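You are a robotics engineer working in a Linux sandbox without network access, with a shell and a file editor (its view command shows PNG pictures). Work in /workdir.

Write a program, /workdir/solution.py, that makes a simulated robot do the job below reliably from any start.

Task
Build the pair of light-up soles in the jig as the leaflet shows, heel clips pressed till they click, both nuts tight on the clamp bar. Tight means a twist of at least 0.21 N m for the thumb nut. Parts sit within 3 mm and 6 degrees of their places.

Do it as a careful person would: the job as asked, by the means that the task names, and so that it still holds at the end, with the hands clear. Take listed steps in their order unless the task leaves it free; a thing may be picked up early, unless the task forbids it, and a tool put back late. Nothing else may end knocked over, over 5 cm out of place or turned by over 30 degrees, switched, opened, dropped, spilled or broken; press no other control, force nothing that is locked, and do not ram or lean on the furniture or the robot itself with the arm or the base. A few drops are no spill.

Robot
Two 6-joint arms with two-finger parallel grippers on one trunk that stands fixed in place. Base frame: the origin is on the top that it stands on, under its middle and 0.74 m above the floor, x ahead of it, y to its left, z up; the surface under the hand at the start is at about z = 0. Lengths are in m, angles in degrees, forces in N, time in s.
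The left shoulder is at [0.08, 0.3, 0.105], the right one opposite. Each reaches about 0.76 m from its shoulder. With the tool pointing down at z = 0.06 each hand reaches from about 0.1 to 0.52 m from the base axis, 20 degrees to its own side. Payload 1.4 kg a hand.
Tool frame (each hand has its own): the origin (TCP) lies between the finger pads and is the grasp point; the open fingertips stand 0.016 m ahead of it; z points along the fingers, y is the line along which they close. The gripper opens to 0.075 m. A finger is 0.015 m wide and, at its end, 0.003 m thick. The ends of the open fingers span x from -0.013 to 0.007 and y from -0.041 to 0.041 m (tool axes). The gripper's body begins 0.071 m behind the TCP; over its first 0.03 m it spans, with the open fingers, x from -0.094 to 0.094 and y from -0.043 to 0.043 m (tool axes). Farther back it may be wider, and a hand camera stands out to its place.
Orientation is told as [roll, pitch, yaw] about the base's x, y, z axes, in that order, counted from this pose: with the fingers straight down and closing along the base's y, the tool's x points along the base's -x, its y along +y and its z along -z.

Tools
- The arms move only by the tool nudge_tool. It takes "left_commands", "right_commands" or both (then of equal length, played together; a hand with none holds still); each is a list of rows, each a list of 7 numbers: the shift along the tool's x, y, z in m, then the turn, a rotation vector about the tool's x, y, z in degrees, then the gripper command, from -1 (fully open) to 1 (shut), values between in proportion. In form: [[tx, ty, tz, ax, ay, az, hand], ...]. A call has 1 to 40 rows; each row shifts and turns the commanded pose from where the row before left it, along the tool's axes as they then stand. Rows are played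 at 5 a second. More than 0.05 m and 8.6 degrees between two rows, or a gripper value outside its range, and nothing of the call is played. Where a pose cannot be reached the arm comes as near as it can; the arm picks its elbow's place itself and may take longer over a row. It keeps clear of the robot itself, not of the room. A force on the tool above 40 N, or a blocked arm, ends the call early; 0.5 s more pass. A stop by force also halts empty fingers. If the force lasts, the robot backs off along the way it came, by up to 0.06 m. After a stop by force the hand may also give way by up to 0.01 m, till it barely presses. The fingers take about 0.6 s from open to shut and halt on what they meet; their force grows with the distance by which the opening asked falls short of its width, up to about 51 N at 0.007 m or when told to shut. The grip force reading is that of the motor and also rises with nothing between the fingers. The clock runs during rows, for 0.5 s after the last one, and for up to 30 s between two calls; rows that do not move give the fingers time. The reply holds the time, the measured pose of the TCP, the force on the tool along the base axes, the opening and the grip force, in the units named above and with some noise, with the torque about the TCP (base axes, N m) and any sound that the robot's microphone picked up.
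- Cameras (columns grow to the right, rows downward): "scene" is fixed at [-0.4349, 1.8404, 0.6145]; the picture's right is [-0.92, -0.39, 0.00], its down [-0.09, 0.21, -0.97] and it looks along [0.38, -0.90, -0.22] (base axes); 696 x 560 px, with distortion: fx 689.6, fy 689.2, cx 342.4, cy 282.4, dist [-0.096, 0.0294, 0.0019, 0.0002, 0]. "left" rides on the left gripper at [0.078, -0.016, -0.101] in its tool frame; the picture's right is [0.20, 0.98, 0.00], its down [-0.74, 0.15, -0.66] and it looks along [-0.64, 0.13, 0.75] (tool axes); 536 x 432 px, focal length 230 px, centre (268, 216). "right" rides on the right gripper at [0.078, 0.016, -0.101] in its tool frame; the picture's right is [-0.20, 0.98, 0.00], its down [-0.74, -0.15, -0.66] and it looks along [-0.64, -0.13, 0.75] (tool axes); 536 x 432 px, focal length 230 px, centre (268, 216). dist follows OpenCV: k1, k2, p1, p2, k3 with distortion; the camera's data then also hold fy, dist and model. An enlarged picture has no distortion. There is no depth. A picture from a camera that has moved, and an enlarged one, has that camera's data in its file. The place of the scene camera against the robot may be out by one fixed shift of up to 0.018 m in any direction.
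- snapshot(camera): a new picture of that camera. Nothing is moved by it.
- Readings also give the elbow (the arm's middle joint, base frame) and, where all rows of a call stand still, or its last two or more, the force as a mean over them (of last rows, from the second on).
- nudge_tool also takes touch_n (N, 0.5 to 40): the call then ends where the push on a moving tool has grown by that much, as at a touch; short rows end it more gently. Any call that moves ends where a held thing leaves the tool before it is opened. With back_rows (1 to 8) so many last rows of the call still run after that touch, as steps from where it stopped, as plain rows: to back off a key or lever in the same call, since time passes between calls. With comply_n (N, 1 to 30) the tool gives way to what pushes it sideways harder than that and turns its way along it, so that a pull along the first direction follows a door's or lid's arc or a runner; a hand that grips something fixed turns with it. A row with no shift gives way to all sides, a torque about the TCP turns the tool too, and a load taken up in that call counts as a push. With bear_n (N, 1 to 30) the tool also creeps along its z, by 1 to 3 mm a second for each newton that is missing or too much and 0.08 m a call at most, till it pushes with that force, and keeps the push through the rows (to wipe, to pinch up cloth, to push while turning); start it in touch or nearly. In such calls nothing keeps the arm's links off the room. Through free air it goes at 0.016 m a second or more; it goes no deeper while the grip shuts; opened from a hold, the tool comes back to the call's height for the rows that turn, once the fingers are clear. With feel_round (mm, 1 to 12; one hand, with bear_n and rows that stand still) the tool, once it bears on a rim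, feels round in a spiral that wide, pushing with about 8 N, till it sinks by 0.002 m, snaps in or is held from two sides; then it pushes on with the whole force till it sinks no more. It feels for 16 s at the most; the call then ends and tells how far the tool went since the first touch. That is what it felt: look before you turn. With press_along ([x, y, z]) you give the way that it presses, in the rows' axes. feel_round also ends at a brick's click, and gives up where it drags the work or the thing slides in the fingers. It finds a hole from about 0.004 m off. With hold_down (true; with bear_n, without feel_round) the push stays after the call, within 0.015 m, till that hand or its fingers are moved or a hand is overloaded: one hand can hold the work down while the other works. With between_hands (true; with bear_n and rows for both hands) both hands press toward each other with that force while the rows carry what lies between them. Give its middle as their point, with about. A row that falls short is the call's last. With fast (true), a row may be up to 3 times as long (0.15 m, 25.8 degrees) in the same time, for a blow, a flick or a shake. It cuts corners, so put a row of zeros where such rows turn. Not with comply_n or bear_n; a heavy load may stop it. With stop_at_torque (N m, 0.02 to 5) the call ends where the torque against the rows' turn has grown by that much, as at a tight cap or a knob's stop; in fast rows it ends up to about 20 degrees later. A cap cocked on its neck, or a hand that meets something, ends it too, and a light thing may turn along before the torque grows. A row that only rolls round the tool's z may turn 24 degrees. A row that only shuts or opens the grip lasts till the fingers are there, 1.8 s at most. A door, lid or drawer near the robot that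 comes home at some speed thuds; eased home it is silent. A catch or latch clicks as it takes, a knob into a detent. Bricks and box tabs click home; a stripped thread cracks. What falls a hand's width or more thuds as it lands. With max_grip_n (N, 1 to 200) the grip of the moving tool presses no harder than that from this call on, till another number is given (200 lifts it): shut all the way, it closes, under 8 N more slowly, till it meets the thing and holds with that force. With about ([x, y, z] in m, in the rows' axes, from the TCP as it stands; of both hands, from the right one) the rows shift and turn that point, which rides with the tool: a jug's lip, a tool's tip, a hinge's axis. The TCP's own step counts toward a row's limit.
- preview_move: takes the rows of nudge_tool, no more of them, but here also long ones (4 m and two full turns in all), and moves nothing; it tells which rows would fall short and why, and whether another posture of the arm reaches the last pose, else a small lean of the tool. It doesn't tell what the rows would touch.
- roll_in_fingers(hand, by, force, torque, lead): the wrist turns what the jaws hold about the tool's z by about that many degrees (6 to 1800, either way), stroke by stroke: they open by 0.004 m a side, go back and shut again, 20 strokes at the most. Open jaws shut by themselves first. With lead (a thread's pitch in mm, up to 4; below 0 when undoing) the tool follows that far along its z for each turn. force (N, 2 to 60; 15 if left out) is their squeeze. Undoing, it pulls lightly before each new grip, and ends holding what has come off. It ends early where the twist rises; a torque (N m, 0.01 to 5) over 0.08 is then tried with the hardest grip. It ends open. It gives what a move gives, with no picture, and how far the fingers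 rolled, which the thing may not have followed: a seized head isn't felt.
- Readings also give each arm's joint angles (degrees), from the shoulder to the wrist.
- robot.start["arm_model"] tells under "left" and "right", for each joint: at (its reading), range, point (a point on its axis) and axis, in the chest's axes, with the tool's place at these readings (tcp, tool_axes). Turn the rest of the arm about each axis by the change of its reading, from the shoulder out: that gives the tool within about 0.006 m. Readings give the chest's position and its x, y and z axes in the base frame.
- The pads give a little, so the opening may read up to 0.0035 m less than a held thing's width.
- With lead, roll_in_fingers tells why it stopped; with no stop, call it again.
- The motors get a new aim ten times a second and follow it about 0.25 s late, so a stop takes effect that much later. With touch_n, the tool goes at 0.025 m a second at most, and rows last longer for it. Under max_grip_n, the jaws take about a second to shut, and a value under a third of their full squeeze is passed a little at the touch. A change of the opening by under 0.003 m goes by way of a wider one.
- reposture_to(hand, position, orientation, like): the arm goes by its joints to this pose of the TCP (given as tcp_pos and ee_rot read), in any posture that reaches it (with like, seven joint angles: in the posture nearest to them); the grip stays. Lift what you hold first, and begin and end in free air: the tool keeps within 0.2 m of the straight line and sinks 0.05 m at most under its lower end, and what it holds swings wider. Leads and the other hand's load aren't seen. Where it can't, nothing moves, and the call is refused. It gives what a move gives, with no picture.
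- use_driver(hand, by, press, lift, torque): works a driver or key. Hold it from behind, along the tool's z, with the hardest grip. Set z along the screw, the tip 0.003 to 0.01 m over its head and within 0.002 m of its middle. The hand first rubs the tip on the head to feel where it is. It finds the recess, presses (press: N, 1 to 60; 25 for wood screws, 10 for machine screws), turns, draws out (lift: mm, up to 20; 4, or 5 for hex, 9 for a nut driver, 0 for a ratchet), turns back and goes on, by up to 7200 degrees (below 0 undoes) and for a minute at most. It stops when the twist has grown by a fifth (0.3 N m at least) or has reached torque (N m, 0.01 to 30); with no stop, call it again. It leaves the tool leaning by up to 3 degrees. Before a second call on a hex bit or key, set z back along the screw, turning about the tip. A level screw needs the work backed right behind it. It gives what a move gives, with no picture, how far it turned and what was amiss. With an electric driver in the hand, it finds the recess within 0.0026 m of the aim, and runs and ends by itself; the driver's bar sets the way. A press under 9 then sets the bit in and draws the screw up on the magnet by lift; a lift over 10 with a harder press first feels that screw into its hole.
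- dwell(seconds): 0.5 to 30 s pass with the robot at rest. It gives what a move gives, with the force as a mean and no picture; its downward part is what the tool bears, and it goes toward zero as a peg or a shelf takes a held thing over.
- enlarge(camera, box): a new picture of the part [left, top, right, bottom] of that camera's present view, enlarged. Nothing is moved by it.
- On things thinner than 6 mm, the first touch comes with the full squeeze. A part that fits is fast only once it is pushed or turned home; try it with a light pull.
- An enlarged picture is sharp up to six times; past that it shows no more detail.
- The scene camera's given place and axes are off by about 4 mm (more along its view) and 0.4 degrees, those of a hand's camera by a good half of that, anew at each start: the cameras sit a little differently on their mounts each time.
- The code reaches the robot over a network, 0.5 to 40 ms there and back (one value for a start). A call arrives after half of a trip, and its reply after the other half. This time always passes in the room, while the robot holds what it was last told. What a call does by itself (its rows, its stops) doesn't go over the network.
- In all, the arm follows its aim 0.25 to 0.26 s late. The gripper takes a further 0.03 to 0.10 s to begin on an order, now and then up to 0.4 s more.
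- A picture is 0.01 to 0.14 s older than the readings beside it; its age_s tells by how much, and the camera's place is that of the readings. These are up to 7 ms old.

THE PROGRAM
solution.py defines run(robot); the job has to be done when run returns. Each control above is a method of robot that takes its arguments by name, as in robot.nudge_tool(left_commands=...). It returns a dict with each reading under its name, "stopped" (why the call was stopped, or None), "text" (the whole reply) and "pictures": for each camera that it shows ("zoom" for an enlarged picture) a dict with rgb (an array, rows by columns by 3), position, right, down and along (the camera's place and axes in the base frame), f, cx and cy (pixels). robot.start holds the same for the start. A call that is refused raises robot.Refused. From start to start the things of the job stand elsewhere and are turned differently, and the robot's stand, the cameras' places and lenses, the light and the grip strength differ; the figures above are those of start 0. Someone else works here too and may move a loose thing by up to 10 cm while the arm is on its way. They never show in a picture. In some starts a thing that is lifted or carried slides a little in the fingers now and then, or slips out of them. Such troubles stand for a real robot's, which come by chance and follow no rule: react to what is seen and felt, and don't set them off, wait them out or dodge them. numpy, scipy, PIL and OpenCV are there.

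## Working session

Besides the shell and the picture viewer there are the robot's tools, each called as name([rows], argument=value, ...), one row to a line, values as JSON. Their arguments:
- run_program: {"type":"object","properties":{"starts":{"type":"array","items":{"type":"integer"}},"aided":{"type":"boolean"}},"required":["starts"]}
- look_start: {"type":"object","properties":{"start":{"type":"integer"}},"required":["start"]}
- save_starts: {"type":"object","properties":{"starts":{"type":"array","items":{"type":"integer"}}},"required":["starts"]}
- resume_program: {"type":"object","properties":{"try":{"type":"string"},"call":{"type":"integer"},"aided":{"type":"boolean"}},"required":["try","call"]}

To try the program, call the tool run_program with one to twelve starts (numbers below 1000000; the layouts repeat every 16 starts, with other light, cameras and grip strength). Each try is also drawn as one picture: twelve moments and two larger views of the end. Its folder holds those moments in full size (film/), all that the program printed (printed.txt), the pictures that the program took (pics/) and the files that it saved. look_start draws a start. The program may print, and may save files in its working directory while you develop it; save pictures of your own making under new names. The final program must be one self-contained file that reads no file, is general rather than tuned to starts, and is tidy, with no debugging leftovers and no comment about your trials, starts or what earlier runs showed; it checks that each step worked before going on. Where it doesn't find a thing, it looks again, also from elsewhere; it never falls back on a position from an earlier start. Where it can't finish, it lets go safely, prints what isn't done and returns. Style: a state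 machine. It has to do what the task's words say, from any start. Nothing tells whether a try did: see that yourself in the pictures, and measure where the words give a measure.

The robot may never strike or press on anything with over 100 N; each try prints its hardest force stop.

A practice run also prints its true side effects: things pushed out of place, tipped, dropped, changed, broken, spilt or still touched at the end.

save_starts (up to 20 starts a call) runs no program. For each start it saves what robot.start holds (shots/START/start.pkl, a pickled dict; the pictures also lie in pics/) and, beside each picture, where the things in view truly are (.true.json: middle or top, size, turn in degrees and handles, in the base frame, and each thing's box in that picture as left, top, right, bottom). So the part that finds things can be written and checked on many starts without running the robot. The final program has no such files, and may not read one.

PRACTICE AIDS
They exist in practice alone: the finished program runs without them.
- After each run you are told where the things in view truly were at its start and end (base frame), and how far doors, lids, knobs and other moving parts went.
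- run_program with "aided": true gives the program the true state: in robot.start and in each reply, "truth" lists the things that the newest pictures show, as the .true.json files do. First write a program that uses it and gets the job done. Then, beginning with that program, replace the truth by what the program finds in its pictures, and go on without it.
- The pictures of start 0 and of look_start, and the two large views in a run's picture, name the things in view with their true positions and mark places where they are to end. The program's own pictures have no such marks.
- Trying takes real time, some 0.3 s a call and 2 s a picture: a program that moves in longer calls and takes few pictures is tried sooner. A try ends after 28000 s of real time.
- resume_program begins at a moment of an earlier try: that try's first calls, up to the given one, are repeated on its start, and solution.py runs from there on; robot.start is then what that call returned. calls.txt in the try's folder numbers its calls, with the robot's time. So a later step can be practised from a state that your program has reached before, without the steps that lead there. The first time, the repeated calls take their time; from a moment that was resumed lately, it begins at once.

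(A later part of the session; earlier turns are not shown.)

```bash
cd /workdir; cat src/c*.py src/d*.py
```

```text
# --------------------------------------------------------------------------- the parts and the jig
# Each shape has its origin under its middle and its x toward the toe; sizes are in millimetres.

SOLE = smooth_loop([
    (-84.0, 0.0), (-83.2, -9.4), (-80.3, -18.3), (-73.7, -24.6), (-65.2, -28.4), (-55.9, -29.5),
    (-46.5, -29.5), (-37.1, -28.8), (-27.7, -28.3), (-18.2, -28.1), (-8.9, -29.0), (0.3, -30.4),
    (9.5, -32.3), (18.7, -34.3), (28.1, -35.7), (37.5, -36.5), (47.0, -36.1), (56.4, -34.7),
    (65.6, -31.6), (73.8, -26.4), (80.1, -18.9), (83.4, -9.6), (83.9, 0.0), (82.1, 9.2),
    (78.2, 17.6), (72.1, 24.6), (64.5, 29.7), (56.0, 33.0), (46.9, 35.3), (37.5, 36.4),
    (28.0, 36.3), (18.5, 35.3), (9.2, 33.7), (0.0, 32.3), (-9.1, 31.1), (-18.2, 30.1),
    (-27.6, 29.5), (-37.1, 29.3), (-46.5, 29.5), (-55.9, 29.4), (-65.1, 28.0), (-73.4, 24.2),
    (-79.7, 18.0), (-83.0, 9.4)], 176)
LETTERS = {
    1: [[(50, 37), (-50, 37), (-50, -37), (-34, -37), (-34, 16), (50, 16)]],
    -1: [[(50, 46), (-50, 46), (-50, 25), (-12, 25), (-12, 1), (-50, -23), (-50, -46), (-8, -19),
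          (-3, -30), (7, -39), (21, -42), (37, -36), (46, -23), (50, -5)],
         [(34, 25), (34, -5), (29, -17), (20, -21), (9, -17), (4, -5), (4, 25)]]}
SLOT = 54.5
PLATE_TOP, POST_TOP, BAR_TOP, STUD_TOP = 12.0, 40.5, 52.3, 66.3
STUD = np.array([35.0, 122.0])
MIDSOLE_TOP = 20.0
POCKETS = {"light module": (-54.8, 32, 28, 3.1), "arch shank": (-12.9, 36, 18, 4.0),
           "gel pad": (40.0, 34, 44, 14.1)}


def add_letter(shape, side, centre, size, z, kind):
    for loop in LETTERS[side]:
        shape.edge(np.array(loop) * size / 100 + centre, z, kind)


def jig_shape():
    plate = rounded_box(209, 289, 0.5, steps=2)
    jig = Shape("slate", plate, PLATE_TOP, spacing=3.0)
    jig.edge(plate, PLATE_TOP - 0.6)
    jig.edge(plate, 0, FOOT)
    jig.solid((plate, 0, PLATE_TOP - 0.6))
    for side, middle, size in ((1, (0.15, 53.55), 32.9), (-1, (0.0, -54.65), 28.2)):
        jig.edge(mirrored(SOLE + [0, SLOT], side), PLATE_TOP + 0.2, LIGHT_PAINT)
        add_letter(jig, side, middle, size, PLATE_TOP + 0.2, LIGHT_PAINT)
        for end in (92, -92):
            jig.edge(circle(8.1, (end, side * 132)), PLATE_TOP + 1.1, LIGHT_PAINT)
        stud = STUD * [1, side]
        jig.edge(circle(22.2, stud), POST_TOP - 0.3, LIGHT_PAINT)
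        jig.solid((circle(22, stud), PLATE_TOP, POST_TOP - 0.3))
        jig.solid((circle(8, stud), POST_TOP, STUD_TOP))
    return jig


def outsole_shape(side):
    outline = mirrored(inset(SOLE, 0.15), side)
    hollow = inset(outline, 2.6)
    outsole = Shape("lilac", outline, 11)
    outsole.edge(outline, 11)
    outsole.edge(outline, 0, FOOT)
    outsole.edge(hollow[::-1], 11)
    outsole.solid((outline, 0, 11), (hollow, 0, 3.2))
    middle, size = ((36.9, -1.05), 21.6) if side > 0 else ((36.85, -0.2), 20.8)
    add_letter(outsole, side, middle, size, 3.35, LIGHT_PAINT)
    return outsole


def midsole_shape(side):
    outline, top = inset(SOLE, 0.12), MIDSOLE_TOP
    front, back = np.arange(45, 132), np.r_[132:176, 0:45]
    rim = inset(outline, 3.05)[front][::-1]
    midsole = Shape("white", mirrored(outline, side), top)
    midsole.edge(mirrored(outline[back], side), top, closed=False)
    midsole.edge(mirrored(outline[front], side), top + 2.9, closed=False)
    midsole.edge(mirrored(rim, side), top + 2.9, closed=False)
    midsole.edge(mirrored(outline, side), 8, FOOT)
    layers = [(outline, 8, top), (inset(outline, 4), 0, top),
              (np.vstack([outline[front], rim]), 8, top + 2.9)]
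    for x, length, width, radius in POCKETS.values():
        pocket = rounded_box(length + 1, width + 1, radius + 0.55, (x, -0.5))
        midsole.edge(mirrored(pocket, side)[::-1], top)
        layers.append((pocket, 0, top - 12))
    midsole.solid(*[(mirrored(loop, side), low, high) for loop, low, high in layers])
    middle, size = ((14.5, -0.67), 10.4) if side > 0 else ((14.55, 0.17), 10.05)
    add_letter(midsole, side, middle, size, top, DARK_PAINT)
    return midsole


def block_shape(colour, outline, height, spacing=1.5):
    block = Shape(colour, outline, height, spacing)
    block.block(outline, 0, height)
    block.solid((outline, 0, height))
    return block


def insole_shape(side):
    insole = block_shape("pink", mirrored(inset(SOLE, 4.4), side), 4.2, 2.0)
    add_letter(insole, side, (-53.8, 6.65), 12, 4.2, DARK_PAINT)
    return insole


def insert_shape(name, colour):
    return block_shape(colour, rounded_box(*POCKETS[name][1:]), 11.5)


def clip_shape():
    half = inset(SOLE, -3.5)[:25] + [67, 0]
    arc = np.vstack([(half[1:] * [1, -1])[::-1], half])
    along = unit(np.gradient(arc, axis=0))
    inward = np.c_[-along[:, 1], along[:, 0]]
    wall, ledge = np.vstack([arc, (arc + 2.75 * inward)[::-1]]), (arc + 5.95 * inward)[::-1]
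    clip = Shape("blue", np.vstack([arc, (arc + 4 * inward)[::-1]]), 18.8, spacing=1.5)
    clip.edge(wall, 18.8)
    clip.edge(arc, 0, FOOT, closed=False)
    clip.wall(wall, 0, 18.8)
    clip.edge(ledge, 6.9, closed=False)
    clip.edge(ledge, 4.6, FOOT, closed=False)
    clip.solid((np.vstack([arc, ledge]), 4.6, 6.9), (wall, 0, 18.8))
    return clip


def bar_shape():
    bar = block_shape("red", rounded_box(276, 27.9, 0.5, steps=2), 11.6, 2.5)
    for end in (1, -1):
        bar.edge(circle(9.3, (end * STUD[1], 0))[::-1], 11.6)
    return bar


def nut_shape():
    rim = circle(29.1, steps=36)
    nut = Shape("brass", rim, 16, spacing=1.0)
    nut.edge(rim, 16, SHINY)
    nut.edge(circle(8.5)[::-1], 16, SHINY)
    nut.edge(rim, 5.3, FOOT)
    nut.wall(rim, 5.3, 16)
    nut.solid((rim, 5.3, 16), (circle(16), 0, 16))
    nut.colour, nut.roughness = "gold", 0.35 * MM
    return nut


def fingers_shape():
    """The outlines that a hand's camera sees of its fingers, wide open, in the grip frame."""
    outer = [(-5.73, 24.43, 67.9), (-5.57, 7.58, 27.17), (-5.47, 2.82, 0.04)]
    inner = [(-5.29, 0.17, -0.25), (5.63, 0.09, 0.08), (18.48, 0.12, 14.33), (45.6, 1.95, 44.45)]
    fingers = Shape("slate", circle(80), 70)
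    for side in (1, -1):
        corners = (np.array(outer + inner) + [0, 37.5, 0]) * [1, side, 1]
        for i, (start, end) in enumerate(zip(corners, corners[1:])):
            inward = (0, 0, 1) if i == 2 else (0, -side if i < 2 else side, 0)
            fingers.line(start, end, inward)
    return fingers


SHAPES = {("jig", 0): jig_shape(), ("heel clip", 0): clip_shape(), ("clamp bar", 0): bar_shape(),
          ("thumb nut", 0): nut_shape(), ("fingers", 0): fingers_shape()}
SHAPES.update({(name, 0): insert_shape(name, colour)
               for name, colour in zip(POCKETS, ("green", "black", "orange"))})
SHAPES.update({(name, side): build(side) for side in (1, -1) for name, build in
               (("outsole", outsole_shape), ("midsole", midsole_shape), ("insole", insole_shape))})


# ---------------------------------------------------------------------------------------- arms
# Poses of a hand are those of its grip frame: the origin lies between the fingertips, z points
# back along the fingers, y is the way they close and x points away from the camera.

GRIP = pose(TOOL_DOWN, (0, 0, 16.3 * MM))
WIDE_OPEN = 75 * MM
JOINTS = [0, 1, 3, 4, 5, 6]
UPRIGHT = np.array([0, 0, 90, 90, 90, 0]) * DEG


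class Linkage:
    """The joints of an arm as the robot describes them."""

    def __init__(self, start, hand):
        model, chest = start["arm_model"][hand], np.array(start["chest position"])
        self.zero = np.array(model["at"])[JOINTS] * DEG
        self.limits = np.array(model["range"])[JOINTS] * DEG
        self.points = np.array(model["point"])[JOINTS] + chest
        self.axes = unit(np.array(model["axis"], float)[JOINTS])
        self.end = pose(nearest_rotation(np.transpose(model["tool_axes"])),
                        np.array(model["tcp"]) + chest) @ GRIP
        self.end, self.points, self.axes = self.chain(UPRIGHT)
        self.zero, self.foot = UPRIGHT, self.points[0] * [1, 1, 0]
        self.senses = np.sign(self.axes[range(6), [2, 1, 1, 1, 0, 2]])
        self.wrist = np.array([self.points[5, 0], self.foot[1], self.points[4, 2]])
        places = np.vstack([self.points[1:4], self.wrist]) - self.foot
        self.shoulder = places[0, 0] + 1j * places[0, 2]
        self.links = np.diff(places[:, 0] + 1j * places[:, 2])

    def chain(self, joints):
        """The grip frame and the joints' points and axes."""
        frame, points, axes = np.eye(4), [], []
        for point, axis, angle in zip(self.points, self.axes, joints - self.zero):
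            points.append(apply(frame, point))
            axes.append(frame[:3, :3] @ axis)
            rotation = turn(axis * angle)
            frame = frame @ pose(rotation, point - rotation @ point)
        return frame @ self.end, np.array(points), np.array(axes)

    def slopes(self, joints, point):
        """How a point of the hand shifts and turns with each joint."""
        _, points, axes = self.chain(joints)
        return np.c_[np.cross(axes, point - points), axes].T

    def solve(self, frames):
        """The joint angles, elbow up, for a frame or a stack of them, and whether they exist."""
        rotation = frames[..., :3, :3] @ self.end[:3, :3].T
        wrist = frames[..., :3, 3] + rotation @ (self.wrist - self.end[:3, 3]) - self.foot
        swing = np.arctan2(wrist[..., 1], wrist[..., 0])
        cos, sin = np.cos(swing)[..., None], np.sin(swing)[..., None]
        ahead = cos * rotation[..., 0, :] + sin * rotation[..., 1, :]
        aside = cos * rotation[..., 1, :] - sin * rotation[..., 0, :]
        pitch = np.arctan2(ahead[..., 2], rotation[..., 2, 2])
        upper, fore, drop = self.links
        span = (np.hypot(wrist[..., 0], wrist[..., 1]) + 1j * wrist[..., 2]
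                - drop * np.exp(-1j * pitch) - self.shoulder)
        bend = (abs(upper) ** 2 + abs(span) ** 2 - abs(fore) ** 2) / (2 * abs(upper) * abs(span))
        rise = np.angle(span) + np.arccos(np.clip(bend, -1, 1))
        shoulder = np.angle(upper) - rise
        elbow = np.angle(fore) - np.angle(span - abs(upper) * np.exp(1j * rise))
        joints = UPRIGHT + self.senses * np.stack([
            swing, shoulder, elbow - shoulder, pitch - elbow,
            -np.arcsin(np.clip(aside[..., 2], -1, 1)), np.arctan2(aside[..., 0], aside[..., 1])], -1)
        return joints, np.abs(bend) < 0.99

    def joints_at(self, frame):
        """As `solve`, refined so that `chain` gives the same frame back."""
        joints = self.solve(frame)[0]
        miss = difference(self.chain(joints)[0], frame)
        return joints + np.linalg.lstsq(self.slopes(joints, frame[:3, 3]), miss, rcond=1e-2)[0]


class Calibration:
    """Learns how far a hand truly is from where the motors say, from things seen lying level.

    The unknowns are six joint offsets, the give of four joints under the arm's weight, the height
    and tilt of the arm's foot, a shift and turn of the hand, and the place and yaw of each
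    landmark: a thing that has not moved between its sightings.
    """
    OFFSETS, GIVE, FOOT, HAND = slice(0, 6), slice(6, 10), slice(10, 13), slice(13, 19)
    PLAY = np.array([0.1, 0.05, 0.05, 0.08, 0.08, 0.08]) * DEG

    def __init__(self, linkage):
        self.linkage, self.landmarks, self.anchor = linkage, [], np.eye(4)
        self.values = np.r_[np.zeros(6), np.array([0.07, 0, 0.65, 0.7]) * DEG,
                            -2 * MM, 0, -0.7 * DEG, np.zeros(6)]
        self.spread = np.diag(np.square(np.r_[
            np.array([0.3, 0.7, 0.8, 3, 2, 2, 0.08, 0.15, 0.15, 0.25]) * DEG,
            3 * MM, 0.5 * DEG, 0.8 * DEG, np.array([1, 1, 1]) * MM, np.full(3, 0.3 * DEG)]))

    def torques(self, joints):
        frame, points, axes = self.linkage.chain(joints)
        masses = np.array([points[2], points[3], apply(frame, [0, 0, 0.106])])
        weights = np.array([[0.7, 0.4, 1], [0, 0.4, 1], [0, 0, 1], [0, 0, 1]])
        levers = weights @ masses - weights.sum(1)[:, None] * points[1:5]
        return np.sum(np.cross(levers, -9.81 * UP) * axes[1:5], 1)

    def errors(self, joints, values):
        return values[self.OFFSETS] + np.r_[0, values[self.GIVE] * self.torques(joints), 0]

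    def ends(self, values):
        """What comes before the first joint and after the last one."""
        foot = pose(None, self.linkage.foot)
        lean = moved(np.eye(4), np.r_[0, 0, values[self.FOOT], 0])
        return self.anchor @ foot @ lean @ inverse(foot), moved(np.eye(4), values[self.HAND])

    def true_frame(self, joints, values=None):
        values = self.values if values is None else values
        before, after = self.ends(values)
        return before @ self.linkage.chain(joints + self.errors(joints, values))[0] @ after

    def joints_for(self, frame):
        """The joint readings at which the hand truly has this pose."""
        before, after = self.ends(self.values)
        joints = self.linkage.joints_at(inverse(before) @ frame @ inverse(after))
        return joints - self.errors(joints - self.values[self.OFFSETS], self.values)

    def room(self, frames):
        """How far the joints, true and as read, stay from their limits at these true poses."""
        before, after = self.ends(self.values)
        joints, reached = self.linkage.solve(inverse(before) @ frames @ inverse(after))
        errors, doubt = self.values[self.OFFSETS], 2 * np.sqrt(np.diag(self.spread)[self.OFFSETS])
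        low = self.linkage.limits[:, 0] + np.maximum(errors + doubt, 0)
        high = self.linkage.limits[:, 1] + np.minimum(errors - doubt, 0)
        return np.where(reached, np.minimum(joints - low, high - joints).min(-1), -np.pi)

    def slopes(self, joints, values, point):
        """How a point of the hand truly shifts and turns with each unknown."""
        point = apply(inverse(self.anchor), point)
        by_joint = self.linkage.slopes(joints + self.errors(joints, values), point)
        frame, level = inverse(self.anchor) @ self.true_frame(joints, values), np.eye(3)[:2]
        return np.c_[by_joint, by_joint[:, 1:5] * self.torques(joints), np.r_[UP, 0, 0, 0],
                     np.c_[np.cross(level, point - self.linkage.foot), level].T,
                     np.r_[frame[:3, :3], np.zeros((3, 3))],
                     np.c_[np.cross(frame[:3, :3].T, point - frame[:3, 3]), frame[:3, :3].T].T,
                     np.zeros((6, 3 * len(self.landmarks)))]

    def slot(self, landmark):
        return self.HAND.stop + 3 * self.landmarks.index(landmark) + np.arange(3)

    def place(self, landmark, height):
        x, y, yaw = self.values[self.slot(landmark)]
        return flat_pose(x, y, height, yaw)

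    def forget(self, landmark):
        if landmark in self.landmarks:
            keep = np.delete(np.arange(len(self.values)), self.slot(landmark))
            self.values, self.spread = self.values[keep], self.spread[np.ix_(keep, keep)]
            self.landmarks.remove(landmark)

    def learn(self, joints, seen, spread, height, landmark):
        """Takes in a thing's pose in the grip frame; False if that does not fit what is known."""
        guess = self.true_frame(joints) @ seen
        if landmark not in self.landmarks:
            self.landmarks.append(landmark)
            self.values = np.r_[self.values, guess[:2, 3], yaw_of(guess)]
            self.spread = block_diag(self.spread, 0.01 * np.eye(3))
        slot = self.slot(landmark)
        axes, play = np.kron(np.eye(2), guess[:3, :3]), self.linkage.slopes(joints, guess[:3, 3])
        noise = (2 * axes @ spread @ axes.T + (play * self.PLAY ** 2) @ play.T
                 + np.diag(np.square([0.3 * MM] * 3 + [0.06 * DEG] * 3)))
        values = self.values
        for _ in range(2):
            frame = self.true_frame(joints, values) @ seen
            x, y, yaw = values[slot]
            yaw = yaw_of(frame) - wrap(yaw_of(frame) - yaw, np.pi)
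            slopes = self.slopes(joints, values, frame[:3, 3])
            slopes[[0, 1, 5], slot] = -1
            miss = difference(flat_pose(x, y, height, yaw), frame)
            surprise = slopes @ (values - self.values) - miss
            weight = np.linalg.inv(slopes @ self.spread @ slopes.T + noise)
            gain = self.spread @ slopes.T @ weight
            values = self.values + gain @ surprise
        if surprise @ weight @ surprise > 35:
            return False
        self.values, self.spread = values, self.spread - gain @ slopes @ self.spread
        return True
```

```bash
cd /workdir; cat src/e*.py src/f*.py
```

```text
class Trouble(Exception):
    """A step did not work out; the state machine decides how to go on."""


def finger_sections(gap):
    """Corners of the slices of both fingers, from the tips back, in the grip frame."""
    slices = [(0, 6, 3), (14, 19, 5.5), (27, 30, 7.6), (68, 70, 26), (80, 80, 30)]
    return [np.array([[(x, side * (gap / MM / 2 + y), z) for x in (-5.8, far) for y in (-1, thick)]
                      for z, far, thick in slices]) * MM for side in (1, -1)]


@functools.lru_cache(maxsize=200)
def hand_points(gap):
    """Points spread over the outside of a hand and its camera, in the grip frame."""
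    points = []
    for slices in finger_sections(gap + 3 * MM):
        slices = np.concatenate([slices, (slices[:, :2] + slices[:, 2:]) / 2], 1)
        points += [low + share * (high - low) for low, high in zip(slices, slices[1:])
                   for share in (0, 0.33, 0.67)]
    body = [(x, y, z) for x in (-10, 25, 60, 98) for y in (-65, -20, 20, 65) for z in (87, 160)]
    camera = [(x, y, z) for x, z in ((-97, 103), (-111, 121)) for y in (-42, -20, 0, 20, 42)]
    return np.vstack(points + [np.array(body + camera) * MM])


def told_pose(shot):
    axes = np.transpose([shot["right"], shot["down"], shot["along"]])
    return pose(nearest_rotation(axes), shot["position"])


class View:
    """Pictures that a hand took from one place."""

    def __init__(self, hand, joints):
        self.hand, self.joints, self.pictures = hand, joints, []

    @property
    def frame(self):
        return self.hand.calibration.true_frame(self.joints)

    @property
    def camera(self):
        return self.frame @ self.hand.mount


class Hand:
    """One arm with its gripper and camera. Poses given to it and by it are true ones."""

    def __init__(self, robot, name):
        self.robot, self.name, self.side = robot, name, 1 if name == "left" else -1
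        self.linkage = Linkage(robot.start, name)
        self.calibration = Calibration(self.linkage)
        self.opening, self.bench = WIDE_OPEN, np.array([80.0, 120.0, 130.0])
        self.load = self.hold = None
        self.sounds = ""
        self.read(robot.start)
        self.aim = self.reading
        self.mount = self.told_mount = inverse(self.reading) @ told_pose(robot.start["pictures"][name])

    def read(self, reply):
        angles = Rotation.from_euler("xyz", reply[self.name + "_ee_rot"], degrees=True)
        self.reading = pose(angles.as_matrix() @ TOOL_DOWN, reply[self.name + "_tcp_pos"]) @ GRIP
        self.joints = self.linkage.joints_at(self.reading)
        self.gap = reply[self.name + "_finger_gap"]
        self.force = np.array(reply[self.name + "_ft_force"])
        self.twist = reply[self.name + "_torque"][2]
        self.sounds += reply.get("heard") or ""
        return reply

    @property
    def frame(self):
        return self.calibration.true_frame(self.joints)

    @property
    def facing(self):
        """The yaw of the hand when its wrist is not rolled."""
        return self.joints[0] * self.linkage.senses[0]

    @property
    def foot(self):
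        return apply(self.calibration.anchor, self.linkage.foot)

    def reading_for(self, frame):
        return self.linkage.chain(self.calibration.joints_for(frame))[0]

    def play(self, aims, rest=0, **options):
        """Sends the hand through motor poses in one call and gives the reply."""
        rows = []
        for aim in list(aims) + [aims[-1]] * rest:
            step = GRIP @ inverse(self.aim) @ aim @ inverse(GRIP)
            grip = np.clip(1 - 2 * self.opening / WIDE_OPEN, -1, 1)
            rows.append([float(value) for value in (*step[:3, 3], *turn_vector(step) / DEG, grip)])
            self.aim = aim
        reply = self.read(self.robot.nudge_tool(**{self.name + "_commands": rows}, **options))
        lag = difference(self.aim, self.reading)
        yielded = reply["stopped"] or "bear_n" in options or "comply_n" in options
        if yielded or "out of reach" in reply["text"]:
            self.aim = self.reading
        elif not options:
            self.aim = moved(self.aim, 0.25 * lag)
        return reply

    def follow(self, path, pace, rest):
        """Plays a dense path of motor poses, easing in and out, at `pace` metres a row."""
        steps = np.array([difference(a, b) for a, b in zip(path, path[1:])])
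        lengths = np.maximum(np.linalg.norm(steps[:, :3], axis=1) / pace,
                             np.linalg.norm(steps[:, 3:], axis=1) / min(7 * DEG, pace * 4))
        marks = np.r_[0, np.cumsum(lengths + 1e-9)]
        count = int(marks[-1] * 1.2) + 2
        speeds = np.minimum(np.minimum(np.arange(count), np.arange(count)[::-1]) + 0.7, 2.5)
        speeds = np.ones(count) if count < 14 else speeds
        aims = []
        for mark in np.cumsum(speeds) / speeds.sum() * marks[-1]:
            i = min(np.searchsorted(marks, mark) - 1, len(steps) - 1)
            aims.append(moved(path[i], steps[i] * (mark - marks[i]) / (marks[i + 1] - marks[i])))
        for first in range(0, count, 36):
            reply = self.play(aims[first:first + 36], rest if first + 36 >= count else 0)
            if reply["stopped"]:
                raise Trouble(f"the {self.name} arm was stopped: {reply['stopped']}")
            if "out of reach" in reply["text"]:
                raise Trouble(f"the {self.name} arm fell short of its goal")

    def travel(self, *frames, pace=30 * MM, rest=2):
        """Goes through poses by even turns of the joints."""
        joints, path = self.linkage.joints_at(self.aim), [self.aim]
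        for frame in frames:
            goal = self.calibration.joints_for(frame)
            count = int(np.abs(goal - joints).max() / (4 * DEG)) + 1
            path += [self.linkage.chain(joints + (goal - joints) * (i + 1) / count)[0]
                     for i in range(count)]
            joints = goal
        self.follow(path, pace, rest)

    def slide(self, *frames, pace=12 * MM, rest=1):
        """Goes through poses on straight lines."""
        self.follow([self.aim] + [self.reading_for(frame) for frame in frames], pace, rest)

    def settle(self, frame, level=0.6 * MM, height=0.8 * MM, angle=0.5 * DEG, tries=6):
        """Edges the hand to a pose against the joints' friction."""
        for _ in range(tries):
            miss = difference(self.frame, frame)
            if (np.linalg.norm(miss[:2]) < level and abs(miss[2]) < height
                    and np.linalg.norm(miss[3:]) < angle):
                return
            self.play([moved(self.aim, 0.8 * miss)], rest=1)

    def press(self, force, rows=4, **options):
        """Lets the hand creep along its fingers till it bears on something."""
        for _ in range(4):
            reply = self.play([self.aim] * rows, bear_n=force, **options)
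            if reply["stopped"]:
                raise Trouble(f"the {self.name} arm was stopped: {reply['stopped']}")
            if options or self.force @ self.reading[:3, 2] > 0.5 * force:
                break
        return reply

    def roll_to(self, yaw, centre, step, **options):
        """Rolls about an upright axis, `step` a row. Tells whether the call was stopped."""
        sweep = wrap(yaw - self.facing) - wrap(yaw_of(self.frame) - self.facing)
        shares = np.linspace(1, 0, int(abs(sweep) / step) + 2)[1:37]
        aims = [self.reading_for(flat_pose(*centre, yaw - share * sweep)) for share in shares]
        return bool(self.play(aims, **options)["stopped"])

    def release(self, gap):
        """Takes the weight off the load and lets go of it."""
        self.play([self.aim @ flat_pose(0, 0, 2 * MM)])
        self.open(gap)
        self.load = None

    def open(self, gap):
        self.opening = min(gap, WIDE_OPEN)
        self.play([self.aim] * 2)

    def shut(self, force=200):
        self.opening = 0.0
        self.play([self.aim] * 2, max_grip_n=force)

    def picture(self, shot):
        picture = Picture(shot, self.bench)
        to_camera = inverse(self.mount)
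        for slices in finger_sections(self.gap):
            for low, high in zip(slices, slices[1:]):
                picture.cover(apply(to_camera, np.vstack([low, high])), 0.006)
        body = [(x, y, z) for x in (-14, 100) for y in (-75, 75) for z in (75, 120)]
        picture.cover(apply(to_camera, np.array(body) * MM), 0.01)
        return picture

    def view(self):
        shot = self.robot.snapshot(camera=self.name)["pictures"][self.name]
        colour = bench_colour(shot["rgb"])
        self.bench = self.bench if colour is None else colour
        view = View(self, self.linkage.joints_at(told_pose(shot) @ inverse(self.told_mount)))
        view.pictures.append(self.picture(shot))
        return view

    def enlarge(self, view, points):
        """Adds an enlarged picture of some points to a view that was just taken."""
        wide = view.pictures[0]
        pixels = wide.project(apply(inverse(view.camera), points)).clip(0, wide.size)
        size = wide.size * np.clip(((np.ptp(pixels, axis=0) + 24) / wide.size).max(), 0.2, 1)
        corner = np.clip((pixels.min(0) + pixels.max(0) - size) / 2, 0, wide.size - size)
        box = [int(value) for value in (*corner, *(corner + size))]
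        view.pictures.append(
            self.picture(self.robot.enlarge(camera=self.name, box=box)["pictures"]["zoom"]))

    def find_mount(self, views):
        """Learns where the camera truly sits from where it sees the open fingers."""
        pivot, steps = inverse(self.told_mount), []
        for view in views:
            picture = copy.copy(view.pictures[0])
            picture.free = np.ones_like(picture.free)
            fit = fit_edges([picture], [(SHAPES["fingers", 0], pivot)], pivot,
                            [3 * MM] * 3 + [0.15 * DEG] * 3, 5 * MM)
            steps.append(np.r_[fit.support, fit.step])
        best = sorted(steps, key=lambda step: -step[0])[:max(3, len(steps) // 3)]
        self.mount = inverse(pivot @ moved(np.eye(4), np.median(best, 0)[1:]))

    def polar(self, swing, reach, height, lean=0.0):
        """A pose given from the arm's foot; `swing` counts outward, away from the other arm."""
        return (flat_pose(*self.foot, self.side * swing)
                @ pose(turn([0, -lean, 0]), (reach, 0, height)))

    def within_reach(self, frame):
        """The pose, leant outward and rolled back as little as the joints' limits ask for."""
        outward = unit((frame[:3, 3] - self.foot) * [1, 1, 0])
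        roll = self.linkage.solve(frame)[0][5] * self.linkage.senses[5]
        for rolled in (frame, frame @ flat_pose(0, 0, 0, np.clip(roll, -100 * DEG, 100 * DEG) - roll)):
            leant = np.array([moved(rolled, np.r_[0, 0, 0, np.cross(outward, UP) * lean])
                              for lean in np.arange(0, 50, 2) * DEG])
            reached = self.calibration.room(leant) > 1.5 * DEG
            if reached.any():
                return leant[reached.argmax()]
        raise Trouble(f"the {self.name} arm cannot reach {frame[:3, 3].round(2)}")

    def outline(self):
        """Points on the hand and on what it holds, in the grip frame."""
        points = hand_points(round(max(self.gap, self.opening), 3))
        if self.load is None:
            return points
        edges = self.load.shape.edges[::4, :3] * [MM, MM, 0]
        return np.vstack([points, apply(self.hold, edges)])

    def raised(self, frame, height):
        """The pose drawn back along the fingers till hand and load are at a height."""
        for _ in range(2):
            rise = max(0.0, height - apply(frame, self.outline())[:, 2].min())
            frame = self.within_reach(shifted(frame, frame[:3, 2] * rise / frame[2, 2]))
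        return frame

    def drawn_in(self, frame):
        outward = (frame[:3, 3] - self.foot) * [1, 1, 0]
        return self.within_reach(shifted(frame, unit(outward) * min(0, 0.3 - np.linalg.norm(outward))))

    def swept(self, frames):
        """Points that hand and load pass on the way through some poses."""
        joints = [self.linkage.solve(inverse(self.calibration.anchor) @ frame)[0] for frame in frames]
        path = [self.calibration.anchor @ self.linkage.chain(between)[0]
                for start, end in zip(joints, joints[1:])
                for between in np.linspace(start, end, int(np.abs(end - start).max() / (2 * DEG)) + 2)]
        outline = self.outline()
        return np.vstack([apply(frame, outline) for frame in path])


# ------------------------------------------------------------------------------------ the bench

STAND_TOP = 18 * MM
SOLES = ("outsole", "midsole", "insole")
SYMMETRY = {"light module": np.pi, "arch shank": np.pi, "gel pad": np.pi, "clamp bar": np.pi,
            "thumb nut": 10 * DEG}
COUNTS = {"jig": 1, "outsole": 2, "midsole": 2, "insole": 2, "clamp bar": 1, "light module": 2,
          "arch shank": 2, "gel pad": 2, "heel clip": 2, "thumb nut": 2}
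SIGHTINGS = {"outsole": 3, "midsole": 3, "clamp bar": 2, "jig": 4, "insole": 1, "heel clip": 1,
             "gel pad": 1, "light module": 1, "arch shank": 1, "thumb nut": 1}


class Thing:
    """A part or the jig. Once a part is built in, it has a `base` and a `seat`: its pose on it."""

    def __init__(self, name, side, frame, merit=0.0):
        self.name, self.side, self.frame, self.merit = name, side, frame, merit
        self.shape, self.lies_level = SHAPES[name, side], True
        self.base = self.seat = None

    def corners(self, frame=None):
        outline = self.shape.outline * MM
        points = [np.c_[outline, np.full(len(outline), z)] for z in (0, self.shape.height)]
        return apply(self.frame if frame is None else frame, np.vstack(points))

    def distance(self, point):
        return np.linalg.norm(self.frame[:2, 3] - point[:2])

    def matches(self, other):
        turned = wrap(yaw_of(self.frame) - yaw_of(other.frame), SYMMETRY.get(self.name, 2 * np.pi))
        return (self.name, self.side) == (other.name, other.side) and abs(turned) < 20 * DEG


def sides_of(name):
    return (1, -1) if name in SOLES else (0,)


def level_of(name, frame):
    """The height of what a loose thing lies on."""
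    return STAND_TOP if name == "insole" and frame[2, 3] > STAND_TOP / 2 else 0.0


def shown_share(view, thing):
    points = apply(inverse(view.camera) @ thing.frame, thing.shape.edges[:, :3] * MM)
    return view.pictures[0].shows(view.pictures[0].project(points)).mean()


def measure(view, thing, reach=4 * MM, others=()):
    """Fits a loose thing to a view, starting from its pose; gives the fit and the pose seen."""
    to_camera = inverse(view.camera)
    spread = view.hand.calibration.spread
    tilt = np.clip(2 * np.sqrt(spread[3, 3]), 1.5 * DEG, 4 * DEG)
    start = to_camera @ thing.frame
    fit = fit_edges(view.pictures, [(thing.shape, start)], start,
                    [10 * MM, 10 * MM, tilt * 0.15, tilt, tilt, 8 * DEG], reach,
                    [(other.shape, to_camera @ other.frame) for other in others])
    return fit, view.hand.mount @ fit.frame


def take_in(view, thing, fit, seen):
    """Lets a thing that lies level teach the arm, and notes where it is."""
    calibration, level = view.hand.calibration, level_of(thing.name, view.frame @ seen)
    thing.lies_level = calibration.learn(view.joints, seen, fit.spread, level, thing)
    thing.frame = calibration.place(thing, level) if thing.lies_level else view.frame @ seen
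    thing.merit = fit.support


def recognise(view, name, centre, leeway, level=0.0, sides=None, axis=None):
    """The best sighting (thing, fit, pose seen) of a kind of thing near a point, or None."""
    picture, camera, trials = view.pictures[0], view.camera, []
    period = SYMMETRY.get(name, 2 * np.pi)
    for side in sides or sides_of(name):
        shape = SHAPES[name, side]
        step = np.clip(7 * MM / shape.radius, 3 * DEG, 10 * DEG)
        angles = np.arange(0, period, step)
        if axis is not None:
            angles = angles[np.abs(wrap(angles - axis, np.pi)) < 13 * DEG]
        matches = match_outline(picture, camera, shape, centre, level, leeway, angles)
        score, frame = max(matches, key=lambda match: match[0])
        trials.append((score, side, frame))
        turned = [match for match in matches if abs(wrap(yaw_of(match[1]) - yaw_of(frame))) > 2]
        if turned and (name in SOLES or name == "jig"):
            score, frame = max(turned, key=lambda match: match[0])
            trials.append((score, side, frame))
    sightings = []
    for score, side, frame in trials:
        thing = Thing(name, side, frame)
        if score > 0.25 and shown_share(view, thing) > 0.5:
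            fit, seen = measure(view, thing, 7 * MM if thing.shape.radius > 50 * MM else 3 * MM)
            if 0.45 < fit.support < 0.93:
                thing.frame = flat_pose(*(view.frame @ seen)[:2, 3], level, yaw_of(view.frame @ seen))
                fit, seen = max((fit, seen), measure(view, thing), key=lambda pair: pair[0].support)
            sightings.append((thing, fit, seen))
    best = max(sightings, key=lambda sighting: sighting[1].support, default=None)
    return best if best and best[1].support > 0.7 else None


def rim_of(pixels):
    """The pixels that lie just around a patch."""
    return (pixels[:, None] + 2 * np.array([(1, 1), (1, -1), (-1, 1), (-1, -1)])).reshape(-1, 2)


def candidates(view, name, level, bench_around):
    """Where a kind of thing may lie in a view: distance, middle and direction of its length."""
    picture, camera, shape = view.pictures[0], view.camera, SHAPES[name, sides_of(name)[0]]
    height = level + shape.height * 0.7
    for pixels, around in blobs(picture, shape.colour):
        points = on_plane(picture, camera, pixels[::1 + len(pixels) // 3000], height)[:, :2]
        centre, size, angle = cv2.minAreaRect(points.astype(np.float32))
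        distance = np.linalg.norm(centre - camera[:2, 3])
        fits = 1.1 < max(size) / shape.radius < 2.4 + 20 * MM / shape.radius
        whole, large = picture.shows(rim_of(pixels), 1).all(), shape.radius > 50 * MM
        if distance < 0.42 and fits and around >= bench_around and (whole or large):
            slender = large and max(size) > 1.7 * min(size) and name != "jig"
            axis = (angle + 90 * (size[1] > size[0])) * DEG if slender else None
            yield distance + 0.2 * (not whole), np.array(centre), axis


def find_all(views, name, repeats, level, bench_around=0.25):
    """The things of a kind that some views show, each measured in the best few of them."""
    shape, things, tried = SHAPES[name, sides_of(name)[0]], [], []
    near = min(shape.radius + 10 * MM, 35 * MM)
    ranked = [(*candidate, view) for view in views
              for candidate in candidates(view, name, level, bench_around)]
    for _, centre, axis, view in sorted(ranked, key=lambda candidate: candidate[0]):
        tries = [found for place, found in tried if np.linalg.norm(place - centre) < near]
        if sum(tries) >= repeats or len(tries) >= repeats + 3:
            continue
        sighting = recognise(view, name, centre, max(10 * MM, shape.radius / 2), level, axis=axis)
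        tried.append((centre, bool(sighting)))
        if sighting:
            thing, fit, seen = sighting
            thing.frame = view.frame @ seen
            known = next((other for other in things if other.distance(thing.frame[:3, 3]) < near), None)
            if known is None:
                take_in(view, thing, fit, seen)
                things.append(thing)
            elif known.matches(thing):
                view.hand.calibration.learn(view.joints, seen, fit.spread, level, known)
                known.merit = max(known.merit, fit.support)
            elif fit.support > known.merit:
                take_in(view, thing, fit, seen)
                things[things.index(known)] = thing
    return things
```

```bash
cd /workdir; cat src/g*.py src/h*.py
```

```text
def join_worlds(hand, own, common):
    """Shifts and turns one arm's world so that its things fall on those the other arm saw."""
    pairs = [(thing, other) for thing in own for other in common
             if thing.matches(other) and thing.distance(other.frame[:3, 3]) < 50 * MM
             and thing.lies_level and other.lies_level]
    if len(pairs) < 2:
        return
    source, goal = (np.array([complex(*pair[k].frame[:2, 3]) for pair in pairs]) for k in (0, 1))
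    weights = np.ones(len(pairs))
    for _ in range(5):
        start, end = np.average(source, weights=weights), np.average(goal, weights=weights)
        spin = unit_phase(np.sum(weights * (goal - end) * np.conj(source - start)) + 0.003)
        weights = 1 / (1 + (np.abs(end + spin * (source - start) - goal) / (3 * MM)) ** 2)
    shift = end - spin * start
    hand.calibration.anchor = flat_pose(shift.real, shift.imag, 0, np.angle(spin))
    for thing in own:
        thing.frame = hand.calibration.anchor @ thing.frame


def unit_phase(number):
    return number / abs(number)


class Bench:
    """The things of the job and a height map of what else stands on the bench."""
    CELL, CORNER, CELLS = 3 * MM, np.array([-0.05, -1.05]), (310, 700)
    CLUTTER, LEAFLET_SLOPE, LEAFLET_TOP = 50 * MM, 1.5, 0.26

    def __init__(self, things, views):
        self.things = things
        self.jig = next(thing for thing in things if thing.name == "jig")
        grid = self.CORNER + np.stack(np.indices(self.CELLS), -1) * self.CELL
        hidden = np.ones(self.CELLS, np.uint8)
        for view in views:
            picture = view.pictures[0]
            points = apply(inverse(view.camera), np.dstack([grid, np.zeros(self.CELLS)]))
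            pixels = picture.project(points).clip(-99, 9000).astype(np.float32)
            bare = cv2.erode(picture.bare & picture.free, np.ones((3, 3)))
            close = (points[..., 2] > 0.03) & (np.linalg.norm(points, axis=2) < 0.55)
            hidden[close & (cv2.remap(bare, pixels, None, cv2.INTER_NEAREST) > 0)] = 0
        for thing in things:
            self.paint(hidden, thing.corners(), 0, margin=12 * MM)
        hidden = cv2.morphologyEx(hidden, cv2.MORPH_OPEN, np.ones((3, 3)))
        self.fixed = hidden.astype(np.float32) * self.CLUTTER
        behind = grid - self.jig.frame[:2, 3]
        sheet = cv2.morphologyEx(hidden, cv2.MORPH_OPEN, np.ones((21, 21)))
        sheet = cv2.dilate(sheet, np.ones((13, 13))) & hidden
        sheet &= (behind[..., 0] > 0.1) & (np.abs(behind[..., 1]) < 0.35)
        depth = np.cumsum(np.maximum.accumulate(sheet), 0) * self.CELL
        slope = np.minimum(depth * self.LEAFLET_SLOPE + 4 * MM, self.LEAFLET_TOP)
        self.fixed = np.where(depth > 0, slope, self.fixed).astype(np.float32)
        for thing in things:
            self.note_stand(thing)

    def note_stand(self, thing):
        if thing.lies_level and level_of(thing.name, thing.frame) > 0:
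            self.paint(self.fixed, thing.corners(), STAND_TOP - 3 * MM, margin=6 * MM)

    def add(self, thing):
        """Takes in a part that was found later on, and may have been charted as clutter."""
        cleared = self.fixed.copy()
        self.paint(cleared, thing.corners(), 0, margin=25 * MM)
        self.fixed = np.where(self.fixed == np.float32(self.CLUTTER), cleared, self.fixed)
        self.things.append(thing)
        self.note_stand(thing)

    def paint(self, chart, points, value, margin=0.0):
        cells = (points[:, 1::-1] - self.CORNER[::-1]) / self.CELL
        hull = cv2.convexHull(cells.round().astype(np.int32))
        cv2.fillConvexPoly(chart, hull, float(value))
        cv2.polylines(chart, [hull], True, float(value), max(1, int(2 * margin / self.CELL)))

    def heights(self, without=None):
        """How high things stand over each cell."""
        chart, slabs = self.fixed.copy(), []
        for thing in self.things:
            if thing is not without:
                slabs += [apply(thing.frame, np.c_[loop, np.full(len(loop), top)] * MM)
                          for loop, _, top in thing.shape.layers]
        for slab in sorted(slabs, key=lambda slab: slab[:, 2].max()):
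            self.paint(chart, slab, slab[:, 2].max())
        return np.maximum(chart, self.fixed)

    def look_up(self, chart, points):
        cells = ((points[..., :2] - self.CORNER) / self.CELL).round().astype(int)
        cells = cells.clip(0, np.array(self.CELLS) - 1)
        return chart[cells[..., 0], cells[..., 1]]

    def headroom(self, chart, points):
        """How far the lowest of some points stays above what stands under it."""
        return (points[..., 2] - self.look_up(chart, points)).min(-1)

    def elbow_room(self, chart):
        """For each cell the distance to the nearest one that is not bare bench."""
        return cv2.distanceTransform((chart <= 0).astype(np.uint8), cv2.DIST_L2, 3) * self.CELL


# -------------------------------------------------------------------------------------- grasps

BAR_GRIP = 56.0


class Grasp:
    """A way to hold a part: the grip frame in the part's frame.

    A `fine` grasp is good for fitting the part; the others serve only to bring it nearer.
    """

    def __init__(self, place, yaw, lean, width, fine, cost):
        x, y, height = place
        if height > 0:
            height = max(height, 2.5 + 5.5 * abs(np.sin(lean)))
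        self.frame = flat_pose(x * MM, y * MM, height * MM, yaw) @ pose(turn([0, -lean, 0]))
        self.width, self.fine = width * MM, fine
        self.cost = cost + (lean / (12 * DEG)) ** 2 + 2 * (lean != 0)

    def fits(self, gap):
        """Whether shut fingers with this gap can be holding the part."""
        return max(self.width - 7 * MM, 0.5 * MM) < gap < self.width + 5 * MM


def off_bench(frame):
    """A pose of the hand, raised if need be so that the fingertips clear the bench."""
    lowest = frame[2, 3] - 6 * MM * abs(frame[2, 0])
    return shifted(frame, max(0.0, 0.6 * MM - lowest) * UP)


def breadth(outline, yaw, offset=0.0):
    """Where fingers that close across `yaw`, `offset` off the middle, meet an outline."""
    ends = np.vstack([outline, outline[:1]]) @ turn([0, 0, yaw])[:2, :2]
    dense = np.vstack([np.linspace(a, b, int(np.linalg.norm(b - a)) + 2) for a, b in zip(ends, ends[1:])])
    across = dense[np.abs(dense[:, 0] - offset) < 5.5, 1]
    return turn([0, 0, yaw])[:2, :2] @ [offset, (across.max() + across.min()) / 2], np.ptp(across)


def grasps_of(name, side):
    outline, grasps = SHAPES[name, side].outline, []

    def add(point, height, yaw, width, fine, cost, steepest):
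        for lean in np.r_[0, -10, 8:steepest + 1:4] * DEG:
            grasps.append(Grasp((*point, height), yaw, lean, width, fine and lean == 0, cost))

    if name in SOLES:
        height = {"outsole": 3.0, "midsole": 10.0, "insole": -1.0}[name]
        point, width = breadth(outline, 0, -18)
        for yaw in (0, np.pi):
            add(point, height, yaw, width, True, 0, 28)
        wall = {"outsole": 2.6, "midsole": 19.5}.get(name)
        for yaw, flank in itertools.product((0, np.pi), (1, -1) if wall else ()):
            add(point + [0, flank * (width - wall) / 2], height + 2.5, yaw, wall, False, 6, 28)
    elif name == "clamp bar":
        for yaw in (0, np.pi):
            add((-BAR_GRIP * np.cos(yaw), 0), 3.0, yaw, breadth(outline, 0)[1], True, 0, 20)
            add((0, 0), 3.0, yaw, breadth(outline, 0)[1], False, 0, 20)
    elif name == "heel clip":
        point, width = breadth(outline, 0, 12)
        for yaw in (0, np.pi):
            add(point, 7.0, yaw, width, True, 0, 48)
        wall = outline[:len(outline) // 2]
        for at, along in list(zip(wall, unit(np.gradient(wall, axis=0))))[6:-5:3]:
            middle = at + 1.4 * np.array([-along[1], along[0]])
            for way in (1, -1):
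                add(middle, 11.0, np.arctan2(*way * along[::-1]), 2.8, False, 3, 48)
    else:
        for yaw in np.arange(0, 360, 10) * DEG:
            askew = 0 if name == "thumb nut" else abs(wrap(yaw, np.pi / 2)) / DEG
            width = breadth(outline, yaw)[1]
            add((0, 0), 5.5, yaw, width, askew < 1, (askew > 1) * 2 + askew / 6 + width / 10, 48)
    return grasps


GRASPS = {key: grasps_of(*key) for key in SHAPES if key[0] not in ("jig", "fingers")}


class Move:
    """One hand takes a part with a grasp and puts it at `goal`: its seat or a spot on the bench."""

    def __init__(self, hand, thing, grasp, gap, cost):
        self.hand, self.thing, self.grasp, self.gap, self.cost = hand, thing, grasp, gap, cost
        self.goal = self.base = self.seat = None
        self.final = False


class Planner:
    """Chooses the hand, the grasp and, where one move is not enough, a spot to set a part down."""
    BACK_OFF = pose(None, (0, 0, 18 * MM))

    def __init__(self, bench, hands, main):
        self.bench, self.hands, self.main = bench, hands, main

    def room(self, hand, frames):
        room = hand.calibration.room
        return np.minimum(room(frames), room(frames @ self.BACK_OFF))

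    def free_gap(self, chart, frame, width):
        """How wide the fingers may open at a pose without the hand touching anything; or None."""
        for spare in (18 * MM, 12 * MM, 8 * MM):
            gap = min(width + spare, WIDE_OPEN)
            points = hand_points(gap)
            points = np.vstack([points, points + [0, 0, 25 * MM], points + [0, 0, 50 * MM]])
            if self.bench.headroom(chart, apply(off_bench(frame), points)) > 0:
                return gap
        return None

    def picks(self, hand, thing, chart, grasps):
        """The moves that can begin with one of these grasps, the easiest first."""
        frames = thing.frame @ np.array([grasp.frame for grasp in grasps])
        moves = []
        for grasp, frame, room in zip(grasps, frames, self.room(hand, frames)):
            if room > 1 * DEG:
                gap = self.free_gap(chart, frame, grasp.width)
                if gap:
                    tight = max(0, 16 - (gap - grasp.width) / MM) / 2 + max(0, 4 - room / DEG)
                    moves.append(Move(hand, thing, grasp, gap, grasp.cost + tight))
        return sorted(moves, key=lambda move: move.cost)

    def fitting_grasps(self, thing, seat):
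        """The fine grasps with which the main hand can put a part on its seat, and in what pose."""
        period, options = SYMMETRY.get(thing.name, 2 * np.pi), []
        goals = np.array([seat @ flat_pose(0, 0, 0, yaw) for yaw in np.arange(0, 6.28, period)])
        for grasp in GRASPS[thing.name, thing.side]:
            if grasp.fine:
                frames = goals @ grasp.frame
                roll = np.abs(self.main.linkage.solve(frames)[0][:, 5])
                room = self.room(self.main, frames)
                strain = roll + 12 * np.maximum(0, 7 * DEG - room)
                strain[(room <= 0) | (roll > 112 * DEG)] = np.inf
                if strain.min() < np.inf:
                    options.append((grasp, goals[strain.argmin()]))
        if not options:
            raise Trouble(f"no hand reaches the place of the {thing.name}")
        return options

    def spots(self, thing, chart):
        """Poses on bare bench where a part has room, with what speaks against each."""
        space = self.bench.elbow_room(chart)
        centres = np.stack(np.meshgrid(np.arange(0.14, 0.56, 0.016), np.arange(-0.7, 0.71, 0.016)), -1)
        centres = centres[self.bench.look_up(space, centres) > 22 * MM]
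        outline = cv2.convexHull((thing.shape.outline * MM).astype(np.float32))[:, 0]
        outline = outline[::1 + len(outline) // 24]
        frames, costs = [], []
        for yaw in np.arange(0, 2 * np.pi, 15 * DEG):
            frame = flat_pose(0, 0, 0, yaw)
            spare = self.bench.look_up(space, centres[:, None] + outline @ frame[:2, :2].T).min(1)
            fits = spare > 8 * MM
            frames.append(np.tile(frame, (fits.sum(), 1, 1)))
            frames[-1][:, :2, 3] = centres[fits]
            costs.append(np.maximum(0, 30 - spare[fits] / MM) / 5)
        return np.concatenate(frames), np.concatenate(costs)

    def set_down(self, moves, options):
        """The best of some moves, bound for a spot from which the main hand can take the part on."""
        chart = self.bench.heights(without=moves[0].thing)
        spots, costs = self.spots(moves[0].thing, chart)
        onward = [grasp for grasp, _ in options][::1 + len(options) // 5]
        handy = np.array([self.room(self.main, spots @ grasp.frame) > 5 * DEG for grasp in onward])
        middle = np.array([self.bench.jig.frame[0, 3], 0.25 * self.main.foot[1]])
        distances = np.linalg.norm(spots[:, :2, 3] - middle, axis=1)
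        costs = costs + np.where(handy.any(0), 6 * distances, 100 + 66 * distances)

        def is_free(spot, grasp):
            return self.free_gap(chart, spot @ grasp.frame, grasp.width) is not None

        choices = []
        for move in moves:
            reached = np.flatnonzero(self.room(move.hand, spots @ move.grasp.frame) > 4 * DEG)
            for i in reached[np.argsort(costs[reached])][:600:3]:
                next_grasps = [grasp for grasp, able in zip(onward, handy[:, i]) if able]
                if is_free(spots[i], move.grasp) and (
                        not next_grasps or any(is_free(spots[i], grasp) for grasp in next_grasps)):
                    move.goal, move.final = spots[i], False
                    choices.append((move.cost + costs[i], move))
                    break
        if not choices:
            raise Trouble(f"there is no room to set the {moves[0].thing.name} down")
        return min(choices, key=lambda choice: choice[0])[1]

    def plan(self, thing, place):
        """The next move that brings a loose part to its place, or nearer to it."""
        chart = self.bench.heights(without=thing)
        options = self.fitting_grasps(thing, place)
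        direct = self.picks(self.main, thing, chart, [grasp for grasp, _ in options])
        if direct:
            direct[0].goal, direct[0].final = dict(options)[direct[0].grasp], True
            return direct[0]
        moves = []
        for hand in self.hands:
            picks = self.picks(hand, thing, chart, GRASPS[thing.name, thing.side])
            moves += picks[:6] + picks[6:40:4]
        if not moves:
            raise Trouble(f"no hand can take the {thing.name} from where it lies")
        return self.set_down(moves, options)
```

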